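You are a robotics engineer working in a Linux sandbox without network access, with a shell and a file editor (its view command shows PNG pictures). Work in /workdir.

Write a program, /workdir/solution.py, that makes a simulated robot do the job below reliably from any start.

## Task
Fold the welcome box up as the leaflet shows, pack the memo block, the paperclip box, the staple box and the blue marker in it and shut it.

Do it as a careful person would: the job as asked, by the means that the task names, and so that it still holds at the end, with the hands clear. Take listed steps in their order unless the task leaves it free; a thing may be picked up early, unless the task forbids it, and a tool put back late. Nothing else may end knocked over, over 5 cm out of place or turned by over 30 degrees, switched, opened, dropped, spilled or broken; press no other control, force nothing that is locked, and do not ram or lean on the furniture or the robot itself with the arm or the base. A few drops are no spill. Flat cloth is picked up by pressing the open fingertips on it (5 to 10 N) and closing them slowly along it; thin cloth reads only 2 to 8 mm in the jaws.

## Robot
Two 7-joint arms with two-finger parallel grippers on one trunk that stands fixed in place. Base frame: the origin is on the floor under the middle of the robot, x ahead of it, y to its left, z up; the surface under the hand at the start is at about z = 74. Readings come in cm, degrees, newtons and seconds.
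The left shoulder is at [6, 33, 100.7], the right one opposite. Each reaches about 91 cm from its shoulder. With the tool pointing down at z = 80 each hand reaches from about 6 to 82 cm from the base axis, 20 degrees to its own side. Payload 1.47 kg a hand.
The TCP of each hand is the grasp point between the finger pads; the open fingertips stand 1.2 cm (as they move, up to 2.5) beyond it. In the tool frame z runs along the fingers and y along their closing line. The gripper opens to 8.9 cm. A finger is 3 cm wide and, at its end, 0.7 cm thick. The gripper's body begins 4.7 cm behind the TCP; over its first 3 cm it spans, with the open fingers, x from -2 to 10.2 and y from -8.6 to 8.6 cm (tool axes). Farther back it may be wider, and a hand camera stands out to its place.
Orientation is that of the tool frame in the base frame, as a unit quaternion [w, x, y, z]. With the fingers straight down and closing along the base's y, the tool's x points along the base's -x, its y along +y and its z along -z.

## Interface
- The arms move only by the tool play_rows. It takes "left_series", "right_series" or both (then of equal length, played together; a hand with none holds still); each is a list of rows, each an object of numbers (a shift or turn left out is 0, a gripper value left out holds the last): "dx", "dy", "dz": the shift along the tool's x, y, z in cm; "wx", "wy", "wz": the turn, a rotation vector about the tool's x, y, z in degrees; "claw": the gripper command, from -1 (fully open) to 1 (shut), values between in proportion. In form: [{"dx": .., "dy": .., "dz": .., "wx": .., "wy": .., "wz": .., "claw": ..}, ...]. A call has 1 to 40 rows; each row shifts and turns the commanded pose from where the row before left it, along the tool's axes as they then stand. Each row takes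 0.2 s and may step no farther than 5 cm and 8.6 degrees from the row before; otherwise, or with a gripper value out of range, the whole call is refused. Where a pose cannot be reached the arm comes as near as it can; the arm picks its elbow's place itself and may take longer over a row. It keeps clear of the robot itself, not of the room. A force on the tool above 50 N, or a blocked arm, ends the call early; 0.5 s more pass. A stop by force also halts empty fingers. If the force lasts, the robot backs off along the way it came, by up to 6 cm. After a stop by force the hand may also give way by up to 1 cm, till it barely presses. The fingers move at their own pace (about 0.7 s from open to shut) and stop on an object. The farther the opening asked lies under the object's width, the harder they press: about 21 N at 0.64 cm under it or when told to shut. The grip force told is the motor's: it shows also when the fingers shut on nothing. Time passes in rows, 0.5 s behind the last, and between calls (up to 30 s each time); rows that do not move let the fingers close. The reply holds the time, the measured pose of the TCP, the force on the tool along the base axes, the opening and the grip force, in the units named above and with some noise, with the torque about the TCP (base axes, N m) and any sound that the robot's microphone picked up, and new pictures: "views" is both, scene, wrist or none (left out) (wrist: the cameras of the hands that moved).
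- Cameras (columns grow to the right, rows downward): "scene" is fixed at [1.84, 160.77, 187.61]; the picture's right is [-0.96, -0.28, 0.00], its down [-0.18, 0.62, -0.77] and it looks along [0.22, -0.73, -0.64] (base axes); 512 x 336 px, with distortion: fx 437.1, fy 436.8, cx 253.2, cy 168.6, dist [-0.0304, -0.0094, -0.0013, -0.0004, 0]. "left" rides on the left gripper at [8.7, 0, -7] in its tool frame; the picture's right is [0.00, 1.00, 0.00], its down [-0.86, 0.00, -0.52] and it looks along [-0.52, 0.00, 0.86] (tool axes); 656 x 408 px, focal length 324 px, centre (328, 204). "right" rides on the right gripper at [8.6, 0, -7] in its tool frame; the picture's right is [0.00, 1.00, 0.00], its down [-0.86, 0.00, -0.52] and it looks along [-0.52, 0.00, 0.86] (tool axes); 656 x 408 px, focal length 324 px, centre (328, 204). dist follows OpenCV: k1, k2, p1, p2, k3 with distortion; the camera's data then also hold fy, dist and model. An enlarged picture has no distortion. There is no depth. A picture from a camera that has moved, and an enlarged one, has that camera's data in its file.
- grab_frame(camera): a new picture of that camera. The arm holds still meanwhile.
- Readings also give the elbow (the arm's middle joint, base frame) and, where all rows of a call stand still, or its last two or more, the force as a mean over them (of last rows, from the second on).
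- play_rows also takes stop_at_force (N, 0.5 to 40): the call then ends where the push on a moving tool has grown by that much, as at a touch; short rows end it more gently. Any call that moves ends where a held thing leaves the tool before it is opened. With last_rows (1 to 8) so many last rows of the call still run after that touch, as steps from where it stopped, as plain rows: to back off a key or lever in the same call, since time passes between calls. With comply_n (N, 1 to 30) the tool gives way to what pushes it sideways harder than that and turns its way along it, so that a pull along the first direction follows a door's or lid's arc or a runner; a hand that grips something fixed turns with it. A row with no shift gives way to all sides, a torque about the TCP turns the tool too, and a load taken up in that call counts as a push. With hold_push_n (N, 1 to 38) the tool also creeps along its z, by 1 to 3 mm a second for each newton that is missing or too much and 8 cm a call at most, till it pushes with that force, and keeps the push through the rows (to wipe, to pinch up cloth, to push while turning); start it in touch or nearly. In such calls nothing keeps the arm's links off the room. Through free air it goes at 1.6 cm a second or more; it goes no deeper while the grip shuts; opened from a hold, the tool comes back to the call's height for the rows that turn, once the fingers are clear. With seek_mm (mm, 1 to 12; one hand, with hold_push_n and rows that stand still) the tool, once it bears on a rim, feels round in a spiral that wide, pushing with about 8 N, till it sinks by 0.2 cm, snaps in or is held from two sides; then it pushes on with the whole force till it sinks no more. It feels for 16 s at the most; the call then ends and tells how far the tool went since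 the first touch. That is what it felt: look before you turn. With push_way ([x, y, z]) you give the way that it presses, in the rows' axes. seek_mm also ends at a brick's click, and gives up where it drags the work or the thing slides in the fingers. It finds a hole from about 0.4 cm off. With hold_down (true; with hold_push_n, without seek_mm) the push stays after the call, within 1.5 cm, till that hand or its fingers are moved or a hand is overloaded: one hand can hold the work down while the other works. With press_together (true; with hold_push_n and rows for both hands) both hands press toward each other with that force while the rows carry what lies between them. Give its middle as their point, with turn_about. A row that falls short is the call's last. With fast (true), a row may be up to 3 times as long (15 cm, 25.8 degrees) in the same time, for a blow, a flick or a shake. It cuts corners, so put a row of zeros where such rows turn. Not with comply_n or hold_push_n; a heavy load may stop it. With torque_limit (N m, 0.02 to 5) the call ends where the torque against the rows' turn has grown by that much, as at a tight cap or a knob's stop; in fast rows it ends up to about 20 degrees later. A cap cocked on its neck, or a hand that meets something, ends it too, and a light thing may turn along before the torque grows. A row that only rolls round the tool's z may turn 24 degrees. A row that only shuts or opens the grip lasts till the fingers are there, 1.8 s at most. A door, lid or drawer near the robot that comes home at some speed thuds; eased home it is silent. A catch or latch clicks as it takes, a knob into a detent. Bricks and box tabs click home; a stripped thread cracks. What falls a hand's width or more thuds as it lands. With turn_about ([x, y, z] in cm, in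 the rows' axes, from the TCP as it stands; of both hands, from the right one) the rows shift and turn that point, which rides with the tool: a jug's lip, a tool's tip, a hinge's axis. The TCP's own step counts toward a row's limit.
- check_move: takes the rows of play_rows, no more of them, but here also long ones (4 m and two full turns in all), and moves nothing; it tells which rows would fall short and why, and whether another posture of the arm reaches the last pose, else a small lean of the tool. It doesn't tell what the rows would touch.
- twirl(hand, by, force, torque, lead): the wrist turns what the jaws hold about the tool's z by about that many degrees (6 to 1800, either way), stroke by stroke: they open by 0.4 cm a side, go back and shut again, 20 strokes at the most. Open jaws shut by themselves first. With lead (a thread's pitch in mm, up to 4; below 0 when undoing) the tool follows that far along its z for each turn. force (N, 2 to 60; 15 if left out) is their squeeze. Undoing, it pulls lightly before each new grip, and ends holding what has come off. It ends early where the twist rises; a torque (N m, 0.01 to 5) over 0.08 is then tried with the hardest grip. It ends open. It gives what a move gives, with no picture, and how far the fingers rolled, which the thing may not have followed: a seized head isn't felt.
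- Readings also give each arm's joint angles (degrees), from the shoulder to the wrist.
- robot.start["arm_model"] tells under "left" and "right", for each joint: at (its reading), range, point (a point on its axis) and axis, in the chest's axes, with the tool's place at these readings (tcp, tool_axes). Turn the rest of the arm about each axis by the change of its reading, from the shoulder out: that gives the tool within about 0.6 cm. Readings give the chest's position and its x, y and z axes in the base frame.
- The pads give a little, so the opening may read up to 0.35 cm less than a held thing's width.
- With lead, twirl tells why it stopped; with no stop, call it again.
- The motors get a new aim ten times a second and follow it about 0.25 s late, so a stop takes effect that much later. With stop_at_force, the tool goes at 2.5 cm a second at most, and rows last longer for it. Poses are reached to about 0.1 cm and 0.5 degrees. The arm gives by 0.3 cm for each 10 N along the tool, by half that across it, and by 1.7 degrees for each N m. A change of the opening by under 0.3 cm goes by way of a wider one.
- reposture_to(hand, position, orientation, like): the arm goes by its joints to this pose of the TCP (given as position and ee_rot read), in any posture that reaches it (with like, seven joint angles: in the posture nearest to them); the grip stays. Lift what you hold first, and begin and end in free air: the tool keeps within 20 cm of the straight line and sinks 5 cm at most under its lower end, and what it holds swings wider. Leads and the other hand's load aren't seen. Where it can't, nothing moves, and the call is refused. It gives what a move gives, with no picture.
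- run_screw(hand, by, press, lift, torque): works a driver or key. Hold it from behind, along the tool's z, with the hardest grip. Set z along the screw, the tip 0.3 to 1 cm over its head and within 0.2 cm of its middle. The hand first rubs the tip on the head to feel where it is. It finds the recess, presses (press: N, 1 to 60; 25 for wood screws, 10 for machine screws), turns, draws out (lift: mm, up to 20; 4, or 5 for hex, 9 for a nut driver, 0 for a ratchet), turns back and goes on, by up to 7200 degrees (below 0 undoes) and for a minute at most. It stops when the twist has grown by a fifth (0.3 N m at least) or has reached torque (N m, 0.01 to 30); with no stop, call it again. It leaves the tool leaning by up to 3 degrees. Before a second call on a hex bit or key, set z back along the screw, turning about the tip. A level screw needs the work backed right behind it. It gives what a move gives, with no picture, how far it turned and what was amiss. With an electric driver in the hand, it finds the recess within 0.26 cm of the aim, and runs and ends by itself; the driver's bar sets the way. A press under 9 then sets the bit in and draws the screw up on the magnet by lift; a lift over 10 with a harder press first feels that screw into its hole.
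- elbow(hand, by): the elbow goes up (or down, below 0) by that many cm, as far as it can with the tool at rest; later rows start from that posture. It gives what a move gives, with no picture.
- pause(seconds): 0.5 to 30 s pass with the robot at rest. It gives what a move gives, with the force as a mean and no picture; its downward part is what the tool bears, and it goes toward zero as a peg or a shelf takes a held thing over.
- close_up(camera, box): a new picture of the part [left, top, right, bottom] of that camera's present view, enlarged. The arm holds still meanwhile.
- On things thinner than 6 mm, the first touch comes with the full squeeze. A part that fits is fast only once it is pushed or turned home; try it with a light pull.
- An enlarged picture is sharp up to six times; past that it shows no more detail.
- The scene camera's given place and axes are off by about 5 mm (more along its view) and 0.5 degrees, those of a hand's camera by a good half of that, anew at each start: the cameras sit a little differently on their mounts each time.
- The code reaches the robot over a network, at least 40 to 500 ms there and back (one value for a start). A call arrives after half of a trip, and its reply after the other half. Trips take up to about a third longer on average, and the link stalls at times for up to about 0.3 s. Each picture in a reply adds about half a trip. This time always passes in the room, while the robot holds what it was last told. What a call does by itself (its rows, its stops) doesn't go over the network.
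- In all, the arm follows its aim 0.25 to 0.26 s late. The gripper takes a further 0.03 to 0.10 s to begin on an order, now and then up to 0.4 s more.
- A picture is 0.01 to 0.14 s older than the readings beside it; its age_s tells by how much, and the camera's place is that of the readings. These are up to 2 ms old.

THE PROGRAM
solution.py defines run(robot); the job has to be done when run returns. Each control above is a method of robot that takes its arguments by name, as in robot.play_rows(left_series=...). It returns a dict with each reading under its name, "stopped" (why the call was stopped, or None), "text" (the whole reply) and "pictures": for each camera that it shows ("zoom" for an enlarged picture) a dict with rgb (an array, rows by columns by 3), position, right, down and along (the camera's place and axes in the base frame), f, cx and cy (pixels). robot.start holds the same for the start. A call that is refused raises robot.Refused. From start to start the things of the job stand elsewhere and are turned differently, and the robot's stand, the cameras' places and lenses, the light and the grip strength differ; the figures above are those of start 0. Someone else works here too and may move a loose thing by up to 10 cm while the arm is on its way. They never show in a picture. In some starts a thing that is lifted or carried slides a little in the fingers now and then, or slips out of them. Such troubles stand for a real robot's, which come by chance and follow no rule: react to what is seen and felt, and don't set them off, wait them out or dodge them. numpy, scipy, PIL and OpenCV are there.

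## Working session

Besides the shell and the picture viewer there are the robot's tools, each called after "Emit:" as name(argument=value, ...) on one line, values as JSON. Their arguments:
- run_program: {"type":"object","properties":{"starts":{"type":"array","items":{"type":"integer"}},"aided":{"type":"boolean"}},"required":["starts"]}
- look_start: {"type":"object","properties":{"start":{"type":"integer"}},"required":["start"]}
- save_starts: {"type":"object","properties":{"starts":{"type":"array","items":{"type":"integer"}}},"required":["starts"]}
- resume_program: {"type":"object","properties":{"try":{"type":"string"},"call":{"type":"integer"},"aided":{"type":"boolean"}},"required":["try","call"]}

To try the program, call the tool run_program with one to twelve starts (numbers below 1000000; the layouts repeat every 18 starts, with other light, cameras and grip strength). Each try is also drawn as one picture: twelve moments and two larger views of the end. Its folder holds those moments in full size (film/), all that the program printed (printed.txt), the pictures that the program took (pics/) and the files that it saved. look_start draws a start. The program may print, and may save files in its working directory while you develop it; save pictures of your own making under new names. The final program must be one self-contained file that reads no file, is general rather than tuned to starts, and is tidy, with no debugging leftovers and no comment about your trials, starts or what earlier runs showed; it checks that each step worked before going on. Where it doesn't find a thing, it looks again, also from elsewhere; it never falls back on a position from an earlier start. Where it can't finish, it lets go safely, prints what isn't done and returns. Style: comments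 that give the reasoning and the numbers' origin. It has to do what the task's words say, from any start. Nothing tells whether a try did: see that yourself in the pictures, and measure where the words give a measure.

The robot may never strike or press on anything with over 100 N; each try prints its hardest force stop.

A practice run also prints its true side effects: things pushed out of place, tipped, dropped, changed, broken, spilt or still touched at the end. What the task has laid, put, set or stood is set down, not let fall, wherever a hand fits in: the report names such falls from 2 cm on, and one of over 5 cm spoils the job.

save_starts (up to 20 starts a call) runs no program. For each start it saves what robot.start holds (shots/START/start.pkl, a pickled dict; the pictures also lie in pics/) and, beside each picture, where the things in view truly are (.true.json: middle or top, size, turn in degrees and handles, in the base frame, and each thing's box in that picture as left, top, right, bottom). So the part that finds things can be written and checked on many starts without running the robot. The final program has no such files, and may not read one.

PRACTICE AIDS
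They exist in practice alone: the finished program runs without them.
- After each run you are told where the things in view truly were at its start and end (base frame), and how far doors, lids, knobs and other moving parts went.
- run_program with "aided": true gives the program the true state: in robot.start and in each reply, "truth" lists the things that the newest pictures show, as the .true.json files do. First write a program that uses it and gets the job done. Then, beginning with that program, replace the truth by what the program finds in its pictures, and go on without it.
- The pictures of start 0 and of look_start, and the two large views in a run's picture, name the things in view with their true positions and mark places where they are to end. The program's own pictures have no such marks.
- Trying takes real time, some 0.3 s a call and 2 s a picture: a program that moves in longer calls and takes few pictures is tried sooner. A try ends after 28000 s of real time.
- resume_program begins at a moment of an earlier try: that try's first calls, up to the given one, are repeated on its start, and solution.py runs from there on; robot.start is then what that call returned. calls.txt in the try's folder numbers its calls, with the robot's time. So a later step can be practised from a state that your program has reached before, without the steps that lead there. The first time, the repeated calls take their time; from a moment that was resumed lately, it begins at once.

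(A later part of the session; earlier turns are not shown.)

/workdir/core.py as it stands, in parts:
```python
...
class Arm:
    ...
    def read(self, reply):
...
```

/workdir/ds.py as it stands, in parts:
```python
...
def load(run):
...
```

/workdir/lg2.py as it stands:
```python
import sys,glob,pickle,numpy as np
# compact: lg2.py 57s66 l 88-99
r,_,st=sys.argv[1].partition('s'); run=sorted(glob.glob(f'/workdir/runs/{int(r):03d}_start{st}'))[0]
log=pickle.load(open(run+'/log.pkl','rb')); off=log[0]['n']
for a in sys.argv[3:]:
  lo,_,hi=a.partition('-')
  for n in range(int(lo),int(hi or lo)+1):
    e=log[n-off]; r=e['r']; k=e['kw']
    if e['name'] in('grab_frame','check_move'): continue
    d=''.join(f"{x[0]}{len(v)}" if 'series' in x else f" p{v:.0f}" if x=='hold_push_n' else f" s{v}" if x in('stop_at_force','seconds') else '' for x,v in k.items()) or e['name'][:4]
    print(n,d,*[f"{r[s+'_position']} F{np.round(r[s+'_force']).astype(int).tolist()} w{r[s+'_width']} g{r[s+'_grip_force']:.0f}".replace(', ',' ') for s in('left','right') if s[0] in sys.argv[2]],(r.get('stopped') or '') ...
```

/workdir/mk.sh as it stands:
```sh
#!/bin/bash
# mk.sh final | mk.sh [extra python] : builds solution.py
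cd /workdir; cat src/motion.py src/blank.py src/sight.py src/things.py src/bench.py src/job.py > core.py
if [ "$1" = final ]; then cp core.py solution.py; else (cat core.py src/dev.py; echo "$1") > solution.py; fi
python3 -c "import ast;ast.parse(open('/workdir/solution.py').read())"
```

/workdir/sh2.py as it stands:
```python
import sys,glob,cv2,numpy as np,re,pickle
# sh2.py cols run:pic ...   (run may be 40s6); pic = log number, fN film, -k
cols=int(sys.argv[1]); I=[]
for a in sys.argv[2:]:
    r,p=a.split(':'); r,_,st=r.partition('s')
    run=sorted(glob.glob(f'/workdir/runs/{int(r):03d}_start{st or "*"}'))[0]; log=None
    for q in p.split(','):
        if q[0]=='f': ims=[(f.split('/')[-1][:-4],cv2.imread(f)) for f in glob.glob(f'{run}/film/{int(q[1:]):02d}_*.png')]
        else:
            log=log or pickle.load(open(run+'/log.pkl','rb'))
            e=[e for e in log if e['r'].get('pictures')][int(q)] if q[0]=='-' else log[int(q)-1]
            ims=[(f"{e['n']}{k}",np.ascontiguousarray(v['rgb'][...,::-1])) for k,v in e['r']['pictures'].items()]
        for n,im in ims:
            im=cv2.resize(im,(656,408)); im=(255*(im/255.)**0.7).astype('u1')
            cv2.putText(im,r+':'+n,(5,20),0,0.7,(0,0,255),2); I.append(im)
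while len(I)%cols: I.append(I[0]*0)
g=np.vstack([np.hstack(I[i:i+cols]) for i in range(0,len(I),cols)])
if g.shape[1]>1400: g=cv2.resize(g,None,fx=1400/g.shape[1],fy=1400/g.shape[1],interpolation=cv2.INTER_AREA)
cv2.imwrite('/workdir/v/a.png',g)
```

```bash
cd /workdir; ls; cat runs/064_start70018/out.txt | cut -c1-220 | head -60
```

```text
an1.py
an2.py
core.py
dry.py
ds
ds.py
ed.py
fake.py
g.sh
items.py
kin.py
lay.pkl
lay.py
lg.py
lg2.py
lib0.py
mk.sh
o.sh
old
pics
plan.py
runs
rv.py
sh2.py
shots
show.py
solution.py
src
start0
t1.py
t10.py
t11.py
t12.py
t13.py
t14.py
t15.py
t16.py
t17.py
t18.py
t19.py
t2.py
t20.py
t21.py
t22.py
t23.py
t24.py
t25.py
t26.py
t3.py
t4.py
t5.py
t6.py
t7.py
t8.py
t9.py
v
vt.py
vt1.py
vt2.py
vt3.py
vt4.py
== 0 find the blank [0s]
6 survey<calibrate 543:0.95/649:0.36 err[ 0.41 -0.09] 0.0 REJECTED
10 survey<calibrate 572:0.37/776:0.26 err[  0.8  -23.98] 2.3 REJECTED
14 survey<calibrate 611:0.80/720:0.59 err[-0.05 -0.09] -1.3 REJECTED
18 survey<calibrate 541:0.96/684:0.39 err[ 0.44 -0.13] 0.0 REJECTED
TROUBLE 18 the box is nowhere to be seen | ['calibrate', 'survey']
24 survey<calibrate 543:0.96/671:0.39 err[ 0.42 -0.1 ] -0.1 REJECTED
28 survey<calibrate 574:0.38/771:0.25 err[  0.92 -24.17] 3.2 REJECTED
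32 survey<calibrate 613:0.76/722:0.60 err[-0.07 -0.07] -1.4 REJECTED
36 survey<calibrate 541:0.96/699:0.39 err[ 0.42 -0.11] -0.1 REJECTED
TROUBLE 36 the box is nowhere to be seen | ['calibrate', 'survey']
42 survey<calibrate 543:0.96/670:0.37 err[ 0.4  -0.12] 0.0 REJECTED
46 survey<calibrate 574:0.38/801:0.27 err[  0.93 -24.27] 3.4 REJECTED
50 survey<calibrate 612:0.76/721:0.59 err[-0.04 -0.08] -1.4 REJECTED
54 survey<calibrate 541:0.96/699:0.38 err[ 0.43 -0.14] -0.1 REJECTED
TROUBLE 54 the box is nowhere to be seen | ['calibrate', 'survey']
60 survey<calibrate 543:0.96/663:0.40 err[ 0.39 -0.1 ] 0.0 REJECTED
64 survey<calibrate 575:0.39/796:0.26 err[  0.94 -24.28] 3.4 REJECTED
68 survey<calibrate 613:0.78/721:0.60 err[-0.07 -0.07] -1.4 REJECTED
72 survey<calibrate 541:0.96/698:0.39 err[ 0.42 -0.13] -0.1 REJECTED
TROUBLE 72 the box is nowhere to be seen | ['calibrate', 'survey']
78 survey<calibrate 543:0.95/668:0.41 err[ 0.4 -0.1] -0.1 REJECTED
82 survey<calibrate 573:0.38/777:0.25 err[  0.92 -24.18] 3.2 REJECTED
86 survey<calibrate 611:0.76/722:0.60 err[-0.07 -0.1 ] -1.4 REJECTED
90 survey<calibrate 541:0.96/699:0.41 err[ 0.4  -0.14] -0.1 REJECTED
TROUBLE 90 the box is nowhere to be seen | ['calibrate', 'survey']
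96 survey<calibrate 543:0.96/662:0.38 err[ 0.41 -0.14] -0.0 REJECTED
100 survey<calibrate 573:0.38/776:0.27 err[  0.79 -23.99] 2.5 REJECTED
104 survey<calibrate 613:0.75/722:0.61 err[-0.09 -0.08] -1.5 REJECTED
108 survey<calibrate 541:0.96/699:0.37 err[ 0.44 -0.12] -0.1 REJECTED
TROUBLE 108 the box is nowhere to be seen | ['calibrate', 'survey']
114 survey<calibrate 543:0.96/670:0.39 err[ 0.39 -0.1 ] -0.0 REJECTED
118 survey<calibrate 574:0.40/796:0.25 err[  1.   -24.27] 3.5 REJECTED
122 survey<calibrate 613:0.80/720:0.61 err[-0.05 -0.08] -1.3 REJECTED
126 survey<calibrate 541:0.96/695:0.40 err[ 0.39 -0.1 ] -0.1 REJECTED
TROUBLE 126 the box is nowhere to be seen | ['calibrate', 'survey']
132 survey<calibrate 543:0.95/658:0.39 err[ 0.39 -0.09] 0.0 REJECTED
136 survey<calibrate 572:0.40/773:0.27 err[  0.79 -24.03] 3.0 REJECTED
140 survey<calibrate 613:0.78/722:0.59 err[-0.06 -0.08] -1.4 REJECTED
144 survey<calibrate 539:0.96/693:0.38 err[ 0.43 -0.14] -0.1 REJECTED
TROUBLE 144 the box is nowhere to be seen | ['calibrate', 'survey']
GAVE UP
```

```bash
cd /workdir; cat src/sight.py
```

```text
# ---------------------------------------------------------------- seeing

BINS = 12   # directions that edges are sorted into


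def blurred(image, sigma):
    return cv2.GaussianBlur(image, (0, 0), sigma)


def disc(radius):
    return cv2.getStructuringElement(cv2.MORPH_ELLIPSE, (2 * radius + 1,) * 2)


class View:
    """A hand camera's picture and its edges. `mount` holds the cm and degrees by which that camera sits off its given place."""

    def __init__(self, picture, mount):
        self.rgb, self.mount = picture["rgb"].astype(np.float32), mount
        self.given = np.array(picture["position"]), np.c_[picture["right"], picture["down"], picture["along"]]
        self.f, self.middle = picture["f"], vec(picture["cx"], picture["cy"]) - 0.5
        # Logarithms make an edge count the same in light and shade. The card is hardly brighter
        # than the table but warmer, so red against blue is a second channel.
        light = np.log(self.rgb + 10)
        channels = np.dstack([light.mean(2), 1.5 * blurred(light[..., 0] - light[..., 2], 1)])
        fine, coarse = (self.slopes(blurred(channels, sigma)) for sigma in (1, 3))
        # Shadows are as steep at the coarse scale as at the fine one, and so drop out.
        sharp = np.sqrt(abs(fine)) - 0.9 * np.sqrt(abs(coarse))
        sharp = np.maximum(0, sharp - 2 * np.median(abs(sharp)))
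        self.strength, self.facing = sharp / (sharp + 0.012), fine / (abs(fine) + 1e-12)
        self.clear = np.ones(sharp.shape, bool)
        self.spread = {}

    @staticmethod
    def slopes(channels):
        """The squared gradient as a complex number, whose angle is the same for dark-light and light-dark edges."""
        down, right = np.gradient(channels, axis=(0, 1))
        return ((right + 1j * down) ** 2).sum(2).astype(np.complex64)

    def hide(self, points):
        """Leave out what lies behind the convex body with these corners."""
        pixels, depth = self.project(points)
        if (depth > 1).sum() > 2:
            outline = cv2.convexHull(np.clip(pixels[depth > 1], -3000, 3000).astype(np.int32))
            self.clear = cv2.fillConvexPoly(self.clear.astype(np.uint8), outline, 0) > 0
            self.strength = self.strength * self.clear

    @property
    def eye(self):
        return self.given[0] + self.given[1] @ self.mount[:3]

    @property
    def axes(self):
        return turned(self.given[1], self.mount[3:])

    def project(self, points):
        seen = (points - self.eye) @ self.axes
        return self.middle + self.f * seen[..., :2] / np.maximum(seen[..., 2:], 0.01), seen[..., 2]

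    def lines(self, points, ways):
        """Where pieces of edge lie in the picture, their normals there (complex), and whether they are in clear view."""
        pixels, depth = self.project(points)
        dx, dy = np.moveaxis(self.project(points + 0.01 * ways)[0] - pixels, -1, 0)
        height, width = self.clear.shape
        shown = (depth > 4) & (pixels > 2).all(-1) & (pixels < (width - 3, height - 3)).all(-1)
        pixels = pixels * shown[..., None]
        shown &= self.clear[pixels[..., 1].astype(int), pixels[..., 0].astype(int)]
        return pixels, np.exp(1j * np.arctan2(dx, -dy)), shown

    @staticmethod
    def agreement(facing, normals):
        """1 for an edge with this normal, a half at 16 degrees off."""
        return np.maximum(0, (facing * np.conj(normals) ** 2).real) ** 4

    def match(self, points, ways, slack):
        """How much more edge there is than by chance within `slack` pixels of each piece; 0 for hidden pieces."""
        if slack not in self.spread:
            by_way = [self.strength * self.agreement(self.facing, np.exp(1j * np.pi * k / BINS)) for k in range(BINS)]
            maps = [blurred(cv2.dilate(np.float32(edges), disc(slack)), slack / 2) for edges in by_way]
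            self.spread[slack] = np.array([m - 0.7 * cv2.blur(m, (61, 61)) - 0.1 for m in maps])
        pixels, normals, shown = self.lines(points, ways)
        columns, rows = np.moveaxis(np.rint(pixels).astype(int), -1, 0)
        return shown * self.spread[slack][np.rint(np.angle(normals) * BINS / np.pi).astype(int) % BINS, rows, columns]

    def pull(self, pixels, normals, sigma):
        """How far along its normal the edge near each pixel lies, and how sure that is (0 to 1)."""
        offsets = np.linspace(-2.5, 2.5, 2 * int(3 * sigma) + 7) * sigma
        x, y = (np.float32(p[:, None] + n[:, None] * offsets) for p, n in zip(pixels.T, (normals.real, normals.imag)))
        maps = self.strength, self.facing.real, self.facing.imag
        strength, real, imag = (cv2.remap(np.float32(m), x, y, cv2.INTER_LINEAR) for m in maps)
        weight = strength * self.agreement(real + 1j * imag, normals[:, None]) * np.exp(-0.5 * (offsets / sigma) ** 2)
        return weight ** 2 @ offsets / ((weight ** 2).sum(1) + 1e-9), weight.max(1)

    def sway(self, points, normals):
        """How many pixels each point moves along its normal for a cm along each base axis."""
        seen, n = (points - self.eye) @ self.axes, np.c_[normals.real, normals.imag]
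        return self.f / seen[:, 2:] * np.c_[n, -(n * seen[:, :2]).sum(1) / seen[:, 2]] @ self.axes.T


def search(views, thing, reach, turn, step, names=PANELS):
    """Shift and turn a thing on the table to where its edges meet the pictures' best."""
    shifts = np.mgrid[-reach:reach + 0.01:step, -reach:reach + 0.01:step, :1].reshape(3, -1).T
    # A turn of 3.5 degrees moves the blank's edges by about 1 cm.
    angles = np.linspace(-turn, turn, 2 * int(np.ceil(turn / step / 3.5)) + 1)
    score = np.zeros((len(angles), len(shifts)))
    for view in views:
        points, ways, _ = thing.edges(view.eye, names)
        slack = int(np.clip(0.6 * step * view.f / np.linalg.norm(view.eye - thing.centre), 2, 8))
        for row, R in zip(score, map(rot_z, angles)):
            row += view.match(thing.centre + (points[::3] - thing.centre) @ R.T + shifts[:, None], ways[::3] @ R.T, slack).sum(1)
    # Of two places that fit about alike, the nearer one is taken.
    score -= (0.06 * abs(score.max()) + 1) * (np.sum(shifts ** 2, 1) / reach ** 2 + (angles[:, None] / turn) ** 2)
    i, j = np.unravel_index(score.argmax(), score.shape)
    thing.centre, thing.yaw = thing.centre + shifts[j], thing.yaw + angles[i]


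def search_fold(views, box, name, names):
    """Set a crease to the angle at which these panels meet the pictures' edges best.

    The expected angle stands, give or take 12 degrees, unless edges that should show there are missing.
    """
    def score(angle):
        matches = np.concatenate([view.match(*box.posed({name: angle}).edges(view.eye, names)[:2], 3) for view in views])
        return matches.sum() / np.sqrt(np.count_nonzero(matches) + 30) - abs(angle - expected) / 100
    # The ears hang back by up to 35 degrees; every other panel starts on the table or level with its parent.
    expected, low = box.angle[name], -50 if "ear" in name else -2
    box.angle[name] = max(np.maximum(low, expected + np.arange(-12, 13, 2)), key=score)
    count, share = support(views, box, names)
    if count > 15 and share < 0.55:
        box.angle[name] = max(np.arange(low, 125, 2.5), key=score)


def refine(views, box, folds, place=(0.5, 1.5), mounts=(), sigmas=(5, 4, 3, 2.5, 2, 2, 1.5, 1.5)):
    """Least squares on the edges' distances, for the box's place, the creases in `folds` and the camera `mounts`.

    `place` and `folds` tell how many cm and degrees each may be off beforehand.
    """
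    doubt = np.r_[place[0], place[0], place[1], list(folds.values()), ([0.3] * 6) * len(mounts)]
    moved = np.r_[np.zeros(3 + len(folds)), np.ravel(mounts)]
    for sigma in sigmas:
        H, g, frames = np.diag(doubt ** -2.0), -moved / doubt ** 2, box.frames()
        for view in views:
            points, ways, owners = box.edges(view.eye)
            pixels, normals, shown = view.lines(points, ways)
            if not shown.any():
                continue
            points, owners = points[shown], owners[shown]
            offset, sure = view.pull(pixels[shown], normals[shown], sigma)
            sway = view.sway(points, normals[shown])

            def about(axis, point):
                return np.radians(np.sum(sway * np.cross(axis, points - point), 1))
            J = [sway[:, 0], sway[:, 1], about(UP, box.centre)]
            for name in folds:
                (R, t), (_, hinge, out, _) = frames[name], PANELS[name]
                J.append(about(R @ vec(out[1], -out[0], 0), t + R @ vec(*hinge, CARD / 2)) * np.isin(owners, borne_by(name)))
            for mount in mounts:
                own = mount is view.mount
                J += [-own * sway @ axis for axis in view.axes.T] + [-own * about(axis, view.eye) for axis in view.axes.T]
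            # Neighbouring points err alike, so each counts as if it were 4 pixels off, and the model's 0.1 cm on top.
            J, weight = np.transpose(J), sure / (4 ** 2 + 0.1 * np.sum(sway ** 2, 1))
            H, g = H + J.T @ (weight[:, None] * J), g + J.T @ (weight * offset)
        step = np.linalg.solve(H, g)
        moved += step
        box.centre, box.yaw = box.centre + vec(*step[:2], 0), box.yaw + step[2]
        for name, change in zip(folds, step[3:]):
            box.angle[name] += change
        for mount, change in zip(mounts, step[3 + len(folds):].reshape(-1, 6)):
            mount += change


def support(views, thing, names=PANELS):
    """Of the edge that should show, how many points there are and what share of them is found."""
    sure = []
    for view in views:
        pixels, normals, shown = view.lines(*thing.edges(view.eye, names)[:2])
        if shown.any():
            sure += list(view.pull(pixels[shown], normals[shown], 2)[1])
    return len(sure), np.mean(np.greater(sure, 0.2)) if sure else 0.0


def fit(views, box, loose=()):
    """Fit a box that is known to 1.6 cm and 4 degrees, but for its `loose` creases (parents first).

    Gives how well the worst picture agrees.
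    """
    search(views, box, 1.6, 4, 0.4, box.without(loose))
    for i, name in enumerate(loose):
        search_fold(views, box, name, box.without(loose[i + 1:], borne_by(name)))
    # Folded card creeps back by a few degrees, and a raised lid sags.
    refine(views, box, {name: 3 if abs(angle) > 1 or name in loose else 0.3 for name, angle in list(box.angle.items())[1:]})
    return min((share for count, share in (support([view], box) for view in views) if count > 80), default=0.0)
```

```bash
cd /workdir; cat src/bench.py
```

```text
# ---------------------------------------------------------------- finding, moving and holding the box

TABLE = 74.0
RIM = 5.35      # the top of a standing wall
# Where a hand holds the box down: u, v, and how far it leans out of the other hand's way.
IN_MIDDLE, ON_RIM = (0, -0.3, 28), (0, -9.3, 30)


class Bench(Hands):
    """Keeps track of the box, brings it into reach and holds it down."""

    def __init__(self, robot):
        super().__init__(robot)
        self.box = Box((46, 14, TABLE), 0)  # the search starts from the ground between the hands
        self.home = None                    # where the flat blank lay
        self.leaflet = None
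        self.amid = None                    # the middle of where the things to pack lay
        self.held = None                    # the arm that holds the box down, and its spot
        self.loose = []                     # creases that are being worked on
        self.locked = {}                    # creases that the tabs hold at a known angle
        self.shunned = []                   # places of the box where the present step was out of reach

    def look(self, arm):
        view = View(self.robot.grab_frame(camera=arm.name)["pictures"][arm.name], arm.mount)
        for body in arm.fingers() + self.other(arm).fingers() + self.other(arm).limbs():
            view.hide(body)
        return view

    def adopt(self, views, box):
        """Take over a guess if it fits the pictures. A right fit finds 80 to 95 % of the edges; one that is 1 cm off, about half."""
        found = fit(views, box, self.loose) > 0.62
        if found:
            self.box.centre, self.box.yaw, self.box.angle = box.centre, box.yaw, box.angle
        return found

    def see(self, arm, *earlier):
        """Bring the model up to date with this arm's camera, and the other's if that has the overview."""
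        views = [*earlier] + [self.look(each) for each in self.arms if each is arm or self.aloft(each)]
        require(self.adopt(views, self.box.posed(self.locked)), "the box isn't where it was")

    def follow(self, views):
        """The same for a box that may have been pushed by 10 cm."""
        if not self.adopt(views, self.box.posed(self.locked)):
            guess = self.box.posed(self.locked)
            search(views, guess, 12, 30, 1.2)
            require(self.adopt(views, guess), "the box isn't where it was")

    def survey(self, reach, turn):
        """Find the box anew from high up on both sides; failing that, from other places."""
        for u, v in ((0, 0), (0, -14), (0, 14), (10, 0)):
            guess = Box(self.box.at(u, v), self.box.yaw, {**self.box.angle, **self.locked})
            # The arm that moves away from the other goes first.
            for arm in self.arms[::1 if v > 0 else -1]:
                self.overlook(arm, arm.handy(guess.at(-4, 28 * arm.side - 4, 36)))
            views = [self.look(arm) for arm in self.arms]
            search(views, guess, reach, turn, 1.2, guess.without(self.loose))
            if self.adopt(views, guess):
                return views
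        raise Failed("the box is nowhere to be seen")

    def calibrate(self):
        """Find the blank, and from six views of it also how the cameras sit on the hands."""
        for arm in self.arms:
            self.shift(arm, max(0, TABLE + 33 - arm.p[2]) * UP)
        box, views = self.box, self.survey(24, 40)
        for arm in self.arms[::-1]:
            for yaw, u, v, z in ((180 + 90 * arm.side, 0, 15, 24), (180, 2, 5, 22)):
                self.move(arm, arm.upright_at(self.station(arm)))
                self.travel(arm, self.station(arm), (arm.handy(box.at(u, v * arm.side, z), 35, 60), self.tool(yaw), OPEN))
                views.append(self.look(arm))
            self.leave(arm)
        refine(views, box, {}, (2, 5), [arm.mount for arm in self.arms], (8, 6, 5, 4, 3, 3, 2, 2, 1.5, 1.5, 1.5))
        if min(support([view], box)[1] for view in views) < 0.75:
            for arm in self.arms:
                arm.mount[:] = 0
            raise Failed("the pictures of the blank disagree")
        self.home, self.leaflet = box.posed(), Leaflet(box)
        self.leaflet.find(views, box)

    def tool(self, yaw, lean=0.0, away=0.0):
        """Tool axes: the camera toward the robot (yaw 0), the front (90), the leaflet (180) or the lid (270);
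        the wrist leaning toward the front by `lean` and toward the leaflet by `away`."""
        return self.box.axes @ rot_y(away) @ rot_x(lean) @ rot_z(yaw) @ DOWN

    def station(self, arm):
        """A free point on the arm's side of the box, above the standing lid and the leaflet (27 cm)."""
        return arm.handy(self.box.at(0, 4 + 23 * arm.side, 33))

    @staticmethod
    def aloft(arm):
        return arm.p[2] > TABLE + 28

    def overlook(self, arm, point):
        """Stand at a free point with the camera looking along the box."""
        self.reposture(arm, point, wrap(self.box.yaw + 90 * arm.side - arm.bearing(point)))

    def lift(self, arm):
        """Rise clear of the walls."""
        if self.held and self.held[0] is arm:
            self.held = None
        if arm.p[2] < TABLE + 10.5:
            self.shift(arm, (TABLE + 11 - arm.p[2]) * UP)

    def leave(self, arm):
        self.lift(arm)
        if np.linalg.norm(arm.p - self.station(arm)) > 3:
            self.move(arm, arm.upright_at(self.station(arm)))
        if abs(wrap(heading(arm.R) - self.box.yaw + 90 * arm.side)) > 20:
            self.overlook(arm, self.station(arm))

    def go(self, arm, hover, then=()):
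        """Go to a pose by the station, and look from both."""
        self.leave(arm)
        overview = self.look(arm)
        self.travel(arm, self.station(arm), hover, then)
        self.see(arm, overview)

    def hop(self, arm, pose):
        """Go over the walls to above a pose and look: straight there if the hand hardly turns, else by the station."""
        self.lift(arm)
        hover = raised(pose, TABLE + 11 - pose[0][2])
        if not self.aloft(arm) and np.linalg.norm(turn_between(arm.R, pose[1])) < 45 and self.reachable(arm, [hover, pose]):
            self.move(arm, hover)
            self.see(arm)
        else:
            self.go(arm, hover, [pose])

    def let_go(self, trouble):
        """Open a little, draw back along the fingers and rise; the hand that holds the box down goes last."""
        print(f"Trouble: {trouble}.")
        last = self.held[0] if self.held else self.right
        self.held = None
        for arm in (self.other(last), last):
            # Only the things to pack are this thick. They are set down first.
            if arm.opening == 0 and arm.width > 1.6:
                with suppress(Failed):
                    self.shift(arm, -8 * UP, step=0.3, stop_at_force=3)
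            for action in (lambda: self.grip(arm, min(OPEN, arm.width + 2)), lambda: self.move(arm, backed(arm.pose, 6), step=1.5),
                           lambda: self.shift(arm, 6 * UP), lambda: self.move(arm, arm.upright_at(self.station(arm)))):
                if not self.aloft(arm):
                    with suppress(Failed):
                        action()

    def strain(self, holder, holds, paths, turns, shifts):
        """How strained it is for one arm to take these poses and the other to follow these paths, with the box turned and shifted."""
        arm, strain = self.other(holder), 0
        foot = arm.linkage.skeleton(np.array([arm.joints]))[:, :3]
        for pose in holds:
            more, (_, still) = holder.rehearse([raised(pose, 7), pose], turns, shifts)
            strain = np.maximum(strain, more + crowding(foot, still))
        for path in paths:
            more, skeletons = arm.rehearse([path[0]] + self.steps(path[0], path[1:], 8, 16), turns, shifts)
            near = np.max([np.maximum(crowding(s[:, :9], still), crowding(still[:, :9], s)) for s in skeletons], 0)
            strain = np.maximum(strain, more + near)
        return strain

    def best_place(self, holder, holds, paths):
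        """Where the box should lie for that; where it is, unless a move is clearly better.

        It stays on the ground that the flat blank covered, which is known to be free; the hands may reach
        out over that as they rise. All keep 1.2 cm from the leaflet.
        """
        box = self.box
        u, v, turns = np.mgrid[-9:9.1:1.5, -18:12.1:2, -30:31:5].reshape(3, -1)
        spin = Rotation.from_rotvec(np.outer(turns, UP), degrees=True).as_matrix()
        centres = box.centre + np.c_[u, v, 0 * u] @ box.axes.T
        points = np.vstack([box.corners(name) for name in PANELS] + [hull(pose) for path in paths for pose in path])
        points = centres[:, None] + (points - box.centre) @ spin.swapaxes(1, 2)
        pu, pv, pz = self.home.local(points).T
        over = np.max([(pu - 15.2 - 0.7 * pz).max(0), (-20.3 - 3 * pz - pv).max(0), (-15.8 - pu[:4]).max(0),
                       1.2 - self.leaflet.clearance(points).min(1)], 0)
        cost = 30 * np.maximum(over, 0) + 0.03 * np.hypot(u, v) + 0.015 * abs(turns) + 0.7 * (abs(u) + abs(v) + abs(turns) > 0)
        for place in self.shunned:
            cost += 5 * (np.linalg.norm(centres - place.centre, axis=1) + abs(box.yaw + turns - place.yaw) / 3 < 5)
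        best = np.argsort(cost)[:600]
        i = best[np.argmin(cost[best] + self.strain(holder, holds, paths, turns[best], centres[best] - spin[best] @ box.centre))]
        return Box(centres[i], box.yaw + turns[i]) if u[i] or v[i] or turns[i] else box

    def carry(self, arm, place):
        """Slide the pinched box to a place."""
        box, turn = self.box, rot_z(place.yaw - self.box.yaw)
        require(self.move(arm, (place.centre + turn @ (arm.p - box.centre), turn @ arm.R, arm.opening), step=1, turn=3, carrying=True),
                "the box slipped from the fingers")
        box.centre, box.yaw = place.centre, place.yaw

    def pinch(self, arm, what):
        """Shut the fingers on card, which reads 0.2 to 0.3 cm, and 0.9 cm at the double front wall."""
        self.grip(arm, 0)
        require(0.08 < arm.width < 1.4, f"the fingers missed the {what}")

    def bring(self, holder, holds, paths=()):
        """Take the box by a side wall to where the holder's poses and the other arm's paths are in easy reach."""
        def grasp():
            # The fingertips stay above what is packed.
            point = self.box.at(HALF_U * holder.side, 1.5 * holder.side, 2.9)
            return pose_for(point, self.tool(yaw, -15 * holder.side), CARD)[:2] + (5,)
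        # The camera is on the holder's side unless that takes the last joint near its end (175 degrees).
        yaw = 180 + 90 * holder.side
        yaw += 180 * (abs(wrap(self.box.yaw + yaw + 180 - holder.bearing(grasp()[0]))) > 160)
        self.leave(self.other(holder))
        place = self.best_place(holder, [grasp(), *holds], paths)
        if place is not self.box:
            self.hop(holder, grasp())
            self.move(holder, grasp())
            self.pinch(holder, "side wall")
            self.carry(holder, place)
            self.grip(holder, 5)

    def hold_pose(self, arm, u, v, lean):
        """Both fingertips on the base or on the front wall's rim, apart so that the box can't turn.

        The wider they stand, the more the load pries them open; at 6.5 cm a weak gripper gives way under 36 N.
        """
        R = self.tool(180 + 90 * arm.side, -lean * arm.side)
        if abs(v) > HALF_V:
            return pose_for(self.box.at(u, v, RIM), R, 5.6, x=0.5)
        return pose_for(self.box.at(u, v, CARD), R, 5.6, x=1.5)

    def hold(self, arm, spot, force, against=(0, 0, 0)):
        """Press the box down from above a spot, ready for the other hand's push `against` it."""
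        pose = self.hold_pose(arm, *spot)
        if self.held != (arm, spot):
            self.move(arm, raised(pose, 0.5))
            self.press(arm, -10 * UP, 8)
            self.held = arm, spot
        self.press(arm, -force * UP, 8, hold_down=True)
        # The leaning fingers flex as they are loaded. Easing that strain keeps it from shifting the box later.
        for _ in range(2):
            off = (arm.force - self.box.axes @ against) * vec(1, 1, 0)
            if np.linalg.norm(off) > 2:
                self.move(arm, *[(arm.p + 0.04 * off, arm.R, arm.opening)] * 3, push=-force * UP, hold_down=True)
        require(-1 < arm.pos[2] - pose[0][2] < 0.4, "the hand doesn't stand firmly on the box")

    def steady(self, holder, spot, paths, force, against=(0, 0, 0)):
        """Hold the box down at a spot, having brought it to where the other arm can follow these paths."""
        if paths:
            self.bring(holder, [self.hold_pose(holder, *spot)], paths)
        if self.held != (holder, spot):
            self.leave(self.other(holder))
            self.hop(holder, self.hold_pose(holder, *spot))
        self.hold(holder, spot, force, against)
```

```bash
cd /workdir; python3 lg2.py 64s70018 lr 1-18 | cut -c1-200; python3 sh2.py 2 64s70018:5,6,9,10,13,14
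```

```text
1 l1 [41.17 21.04 106.97] F[0 0 0] w8.88 g0 [42.37 -18.64 106.16] F[0 0 -1] w8.87 g0 
2 r1 [41.18 21.04 106.95] F[0 0 0] w8.88 g0 [42.36 -18.67 106.97] F[1 0 0] w8.87 g0 
3 repo [41.17 21.03 106.96] F[0 -1 0] w8.88 g0 [42.93 -17.63 110.04] F[0 0 0] w8.87 g0 
4 repo [45.59 38.5 110.02] F[0 0 0] w8.88 g0 [42.93 -17.62 110.04] F[0 0 -1] w8.87 g0 
7 repo [45.58 38.51 110.02] F[0 0 0] w8.88 g0 [45.96 -31.74 109.98] F[0 0 0] w8.87 g0 
8 repo [44.83 23.44 110.02] F[0 0 0] w8.88 g0 [45.96 -31.75 109.98] F[-1 0 0] w8.87 g0 
11 repo [41.95 51.93 110.01] F[0 -1 0] w8.88 g0 [45.98 -31.78 109.97] F[-1 0 0] w8.87 g0 
12 repo [41.98 51.92 110.01] F[0 0 0] w8.88 g0 [42.07 -4.09 110.01] F[1 0 0] w8.87 g0 
15 repo [42.01 51.87 110.01] F[0 0 0] w8.88 g0 [52.02 -18.18 109.98] F[0 -1 0] w8.87 g0 
16 repo [52.0 37.88 110.06] F[0 0 -1] w8.88 g0 [52.05 -18.16 109.99] F[1 0 0] w8.87 g0 
```

View /workdir/v/a.png

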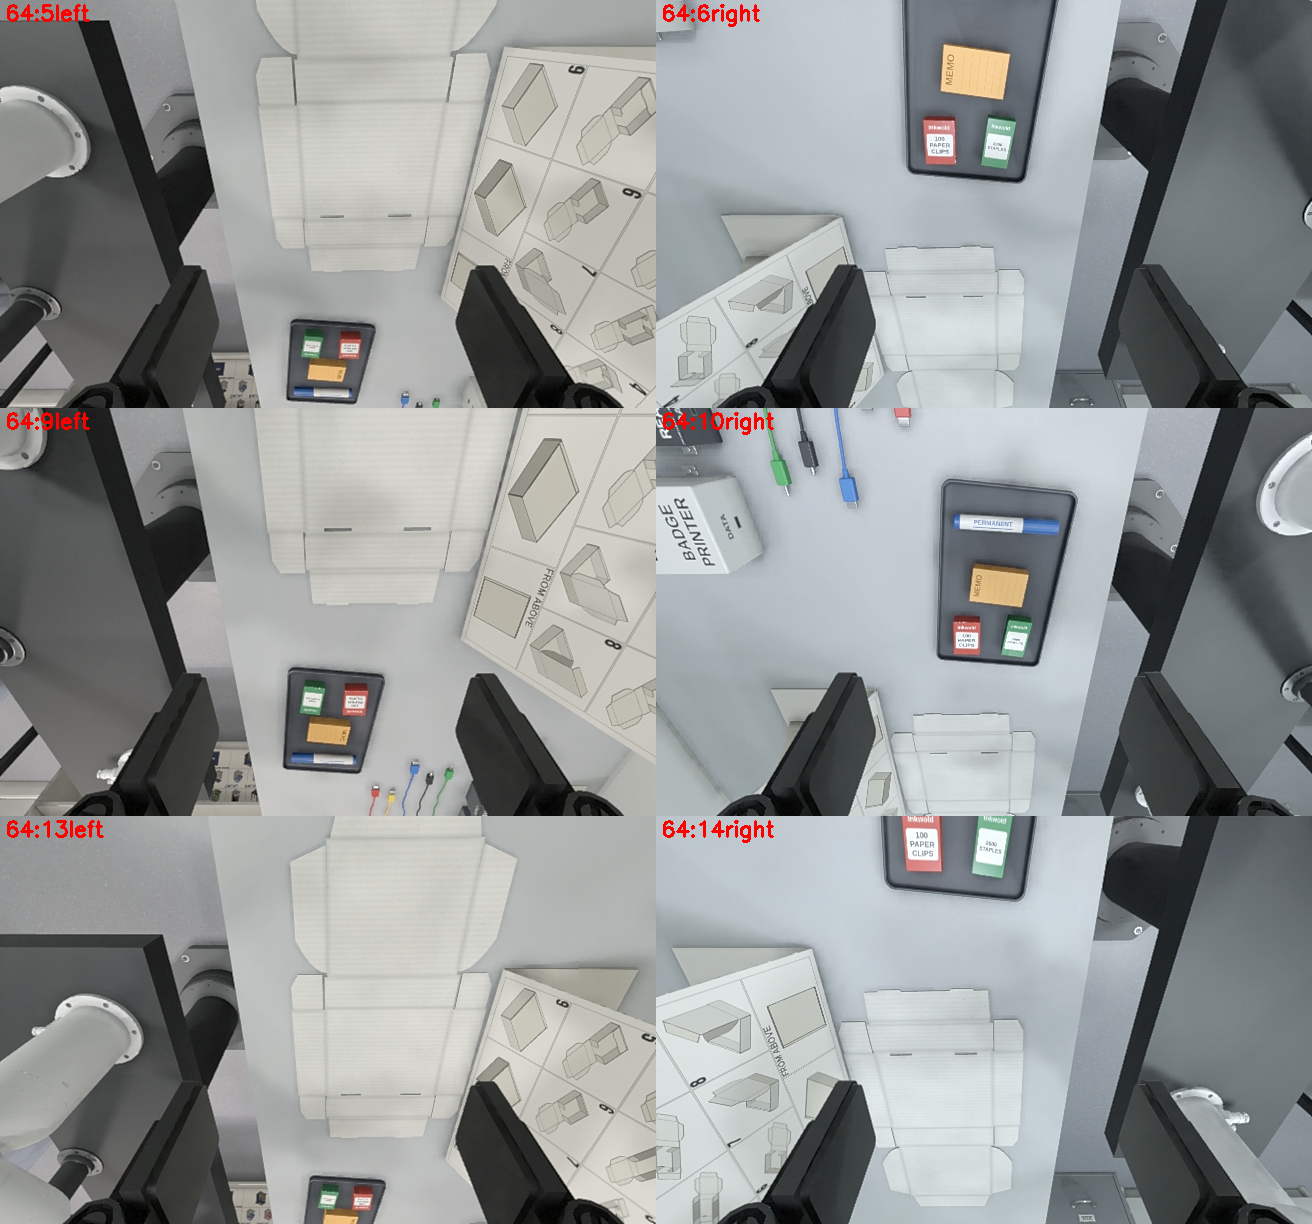

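```bash
cd /workdir; ./mk.sh final >/dev/null; cat > t27.py <<'E'
import pickle, numpy as np, sys
G={}; exec(open('core.py').read(),G)
log=pickle.load(open('runs/064_start70018/log.pkl','rb'))
View,Box,search,fit,support,refine=[G[k] for k in 'View Box search fit support refine'.split()]
def pic(n):
    r=log[n-1]['r']['pictures']; return list(r.values())[0]
for n in (5,6,9,10,13,14,17,18):
    v=View(pic(n),np.zeros(6)); b=Box((51,27.9,74),1)
    search([v],b,3,6,0.6); s=fit([v],b)
    print(n, np.round(b.centre,2), round(b.yaw,2), round(s,2), support([v],b), pic(n)['f'],pic(n)['cx'],pic(n)['cy'])
ml,mr=np.zeros(6),np.zeros(6)
vs=[View(pic(n),ml if n%2 else mr) for n in (5,6,9,10,13,14,17,18)]
b=Box((51,27.9,74),1)
refine(vs,b,{},(2,5),[ml,mr],(8,6,5,4,3,3,2,2,1.5,1.5,1.5))
print(b.centre,b.yaw,ml.round(2),mr.round(2),[round(support([v],b)[1],2) for v in vs])
print([t for t in log[4]['r']['truth'] if 'box' in str(t).lower()][:1])
E
python3 t27.py; grep -h "survey<calibrate" runs/06*/out.txt runs/05*/out.txt | awk '{print $3}' | tr ':/' '  ' | awk '{m=$2<$4?$2:$4; print m}' | sort -n | uniq -c
```

```text
5 [51.52 27.78 74.  ] 0.77 0.96 (543, np.float64(0.9594843462246777)) 323.7 328.0 204.0
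6 [50.03 27.96 74.  ] 0.91 0.9 (693, np.float64(0.9033189033189033)) 323.7 328.0 204.0
9 [51.51 27.77 74.  ] 0.76 0.98 (325, np.float64(0.9753846153846154)) 323.7 328.0 204.0
10 [50.01 27.93 74.  ] 1.08 0.9 (581, np.float64(0.8984509466437177)) 323.7 328.0 204.0
13 [51.49 27.83 74.  ] 0.75 0.96 (644, np.float64(0.9596273291925466)) 323.7 328.0 204.0
14 [50.18 27.88 74.  ] 1.01 0.9 (771, np.float64(0.8975356679636836)) 323.7 328.0 204.0
17 [51.56 27.74 74.  ] 0.8 0.96 (541, np.float64(0.9648798521256932)) 323.7 328.0 204.0
18 [50.1  27.95 74.  ] 1.01 0.92 (683, np.float64(0.9238653001464129)) 323.7 328.0 204.0
[50.96723889 27.68670668 74.        ] 0.7421970047857908 [-0.35  0.01 -0.03 -0.09 -0.21 -0.09] [-0.35 -0.07  0.12  0.08 -0.41  0.12] [np.float64(0.95), np.float64(0.91), np.float64(0.98), np.float64(0.9), np.float64(0.96), np.float64(0.9), np.float64(0.96), np.float64(0.93)]
[{'name': 'welcome box', 'centre': [51.0, 27.9, 74.1], 'size': [19.3, 18.3, 0.3], 'yaw': 1.0, 'tilt': 0, 'foot_top_z': [74.0, 74.3]}]
      3 0.25
      2 0.26
      3 0.27
      1 0.36
      2 0.37
      3 0.38
      6 0.39
      2 0.40
      2 0.41
      3 0.59
      3 0.60
      2 0.61
      1 0.64
      2 0.78
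      2 0.83
      3 0.85
      1 0.86
      5 0.87
      9 0.88
     12 0.89
     16 0.90
      4 0.91
     10 0.92
      9 0.93
      5 0.94
```

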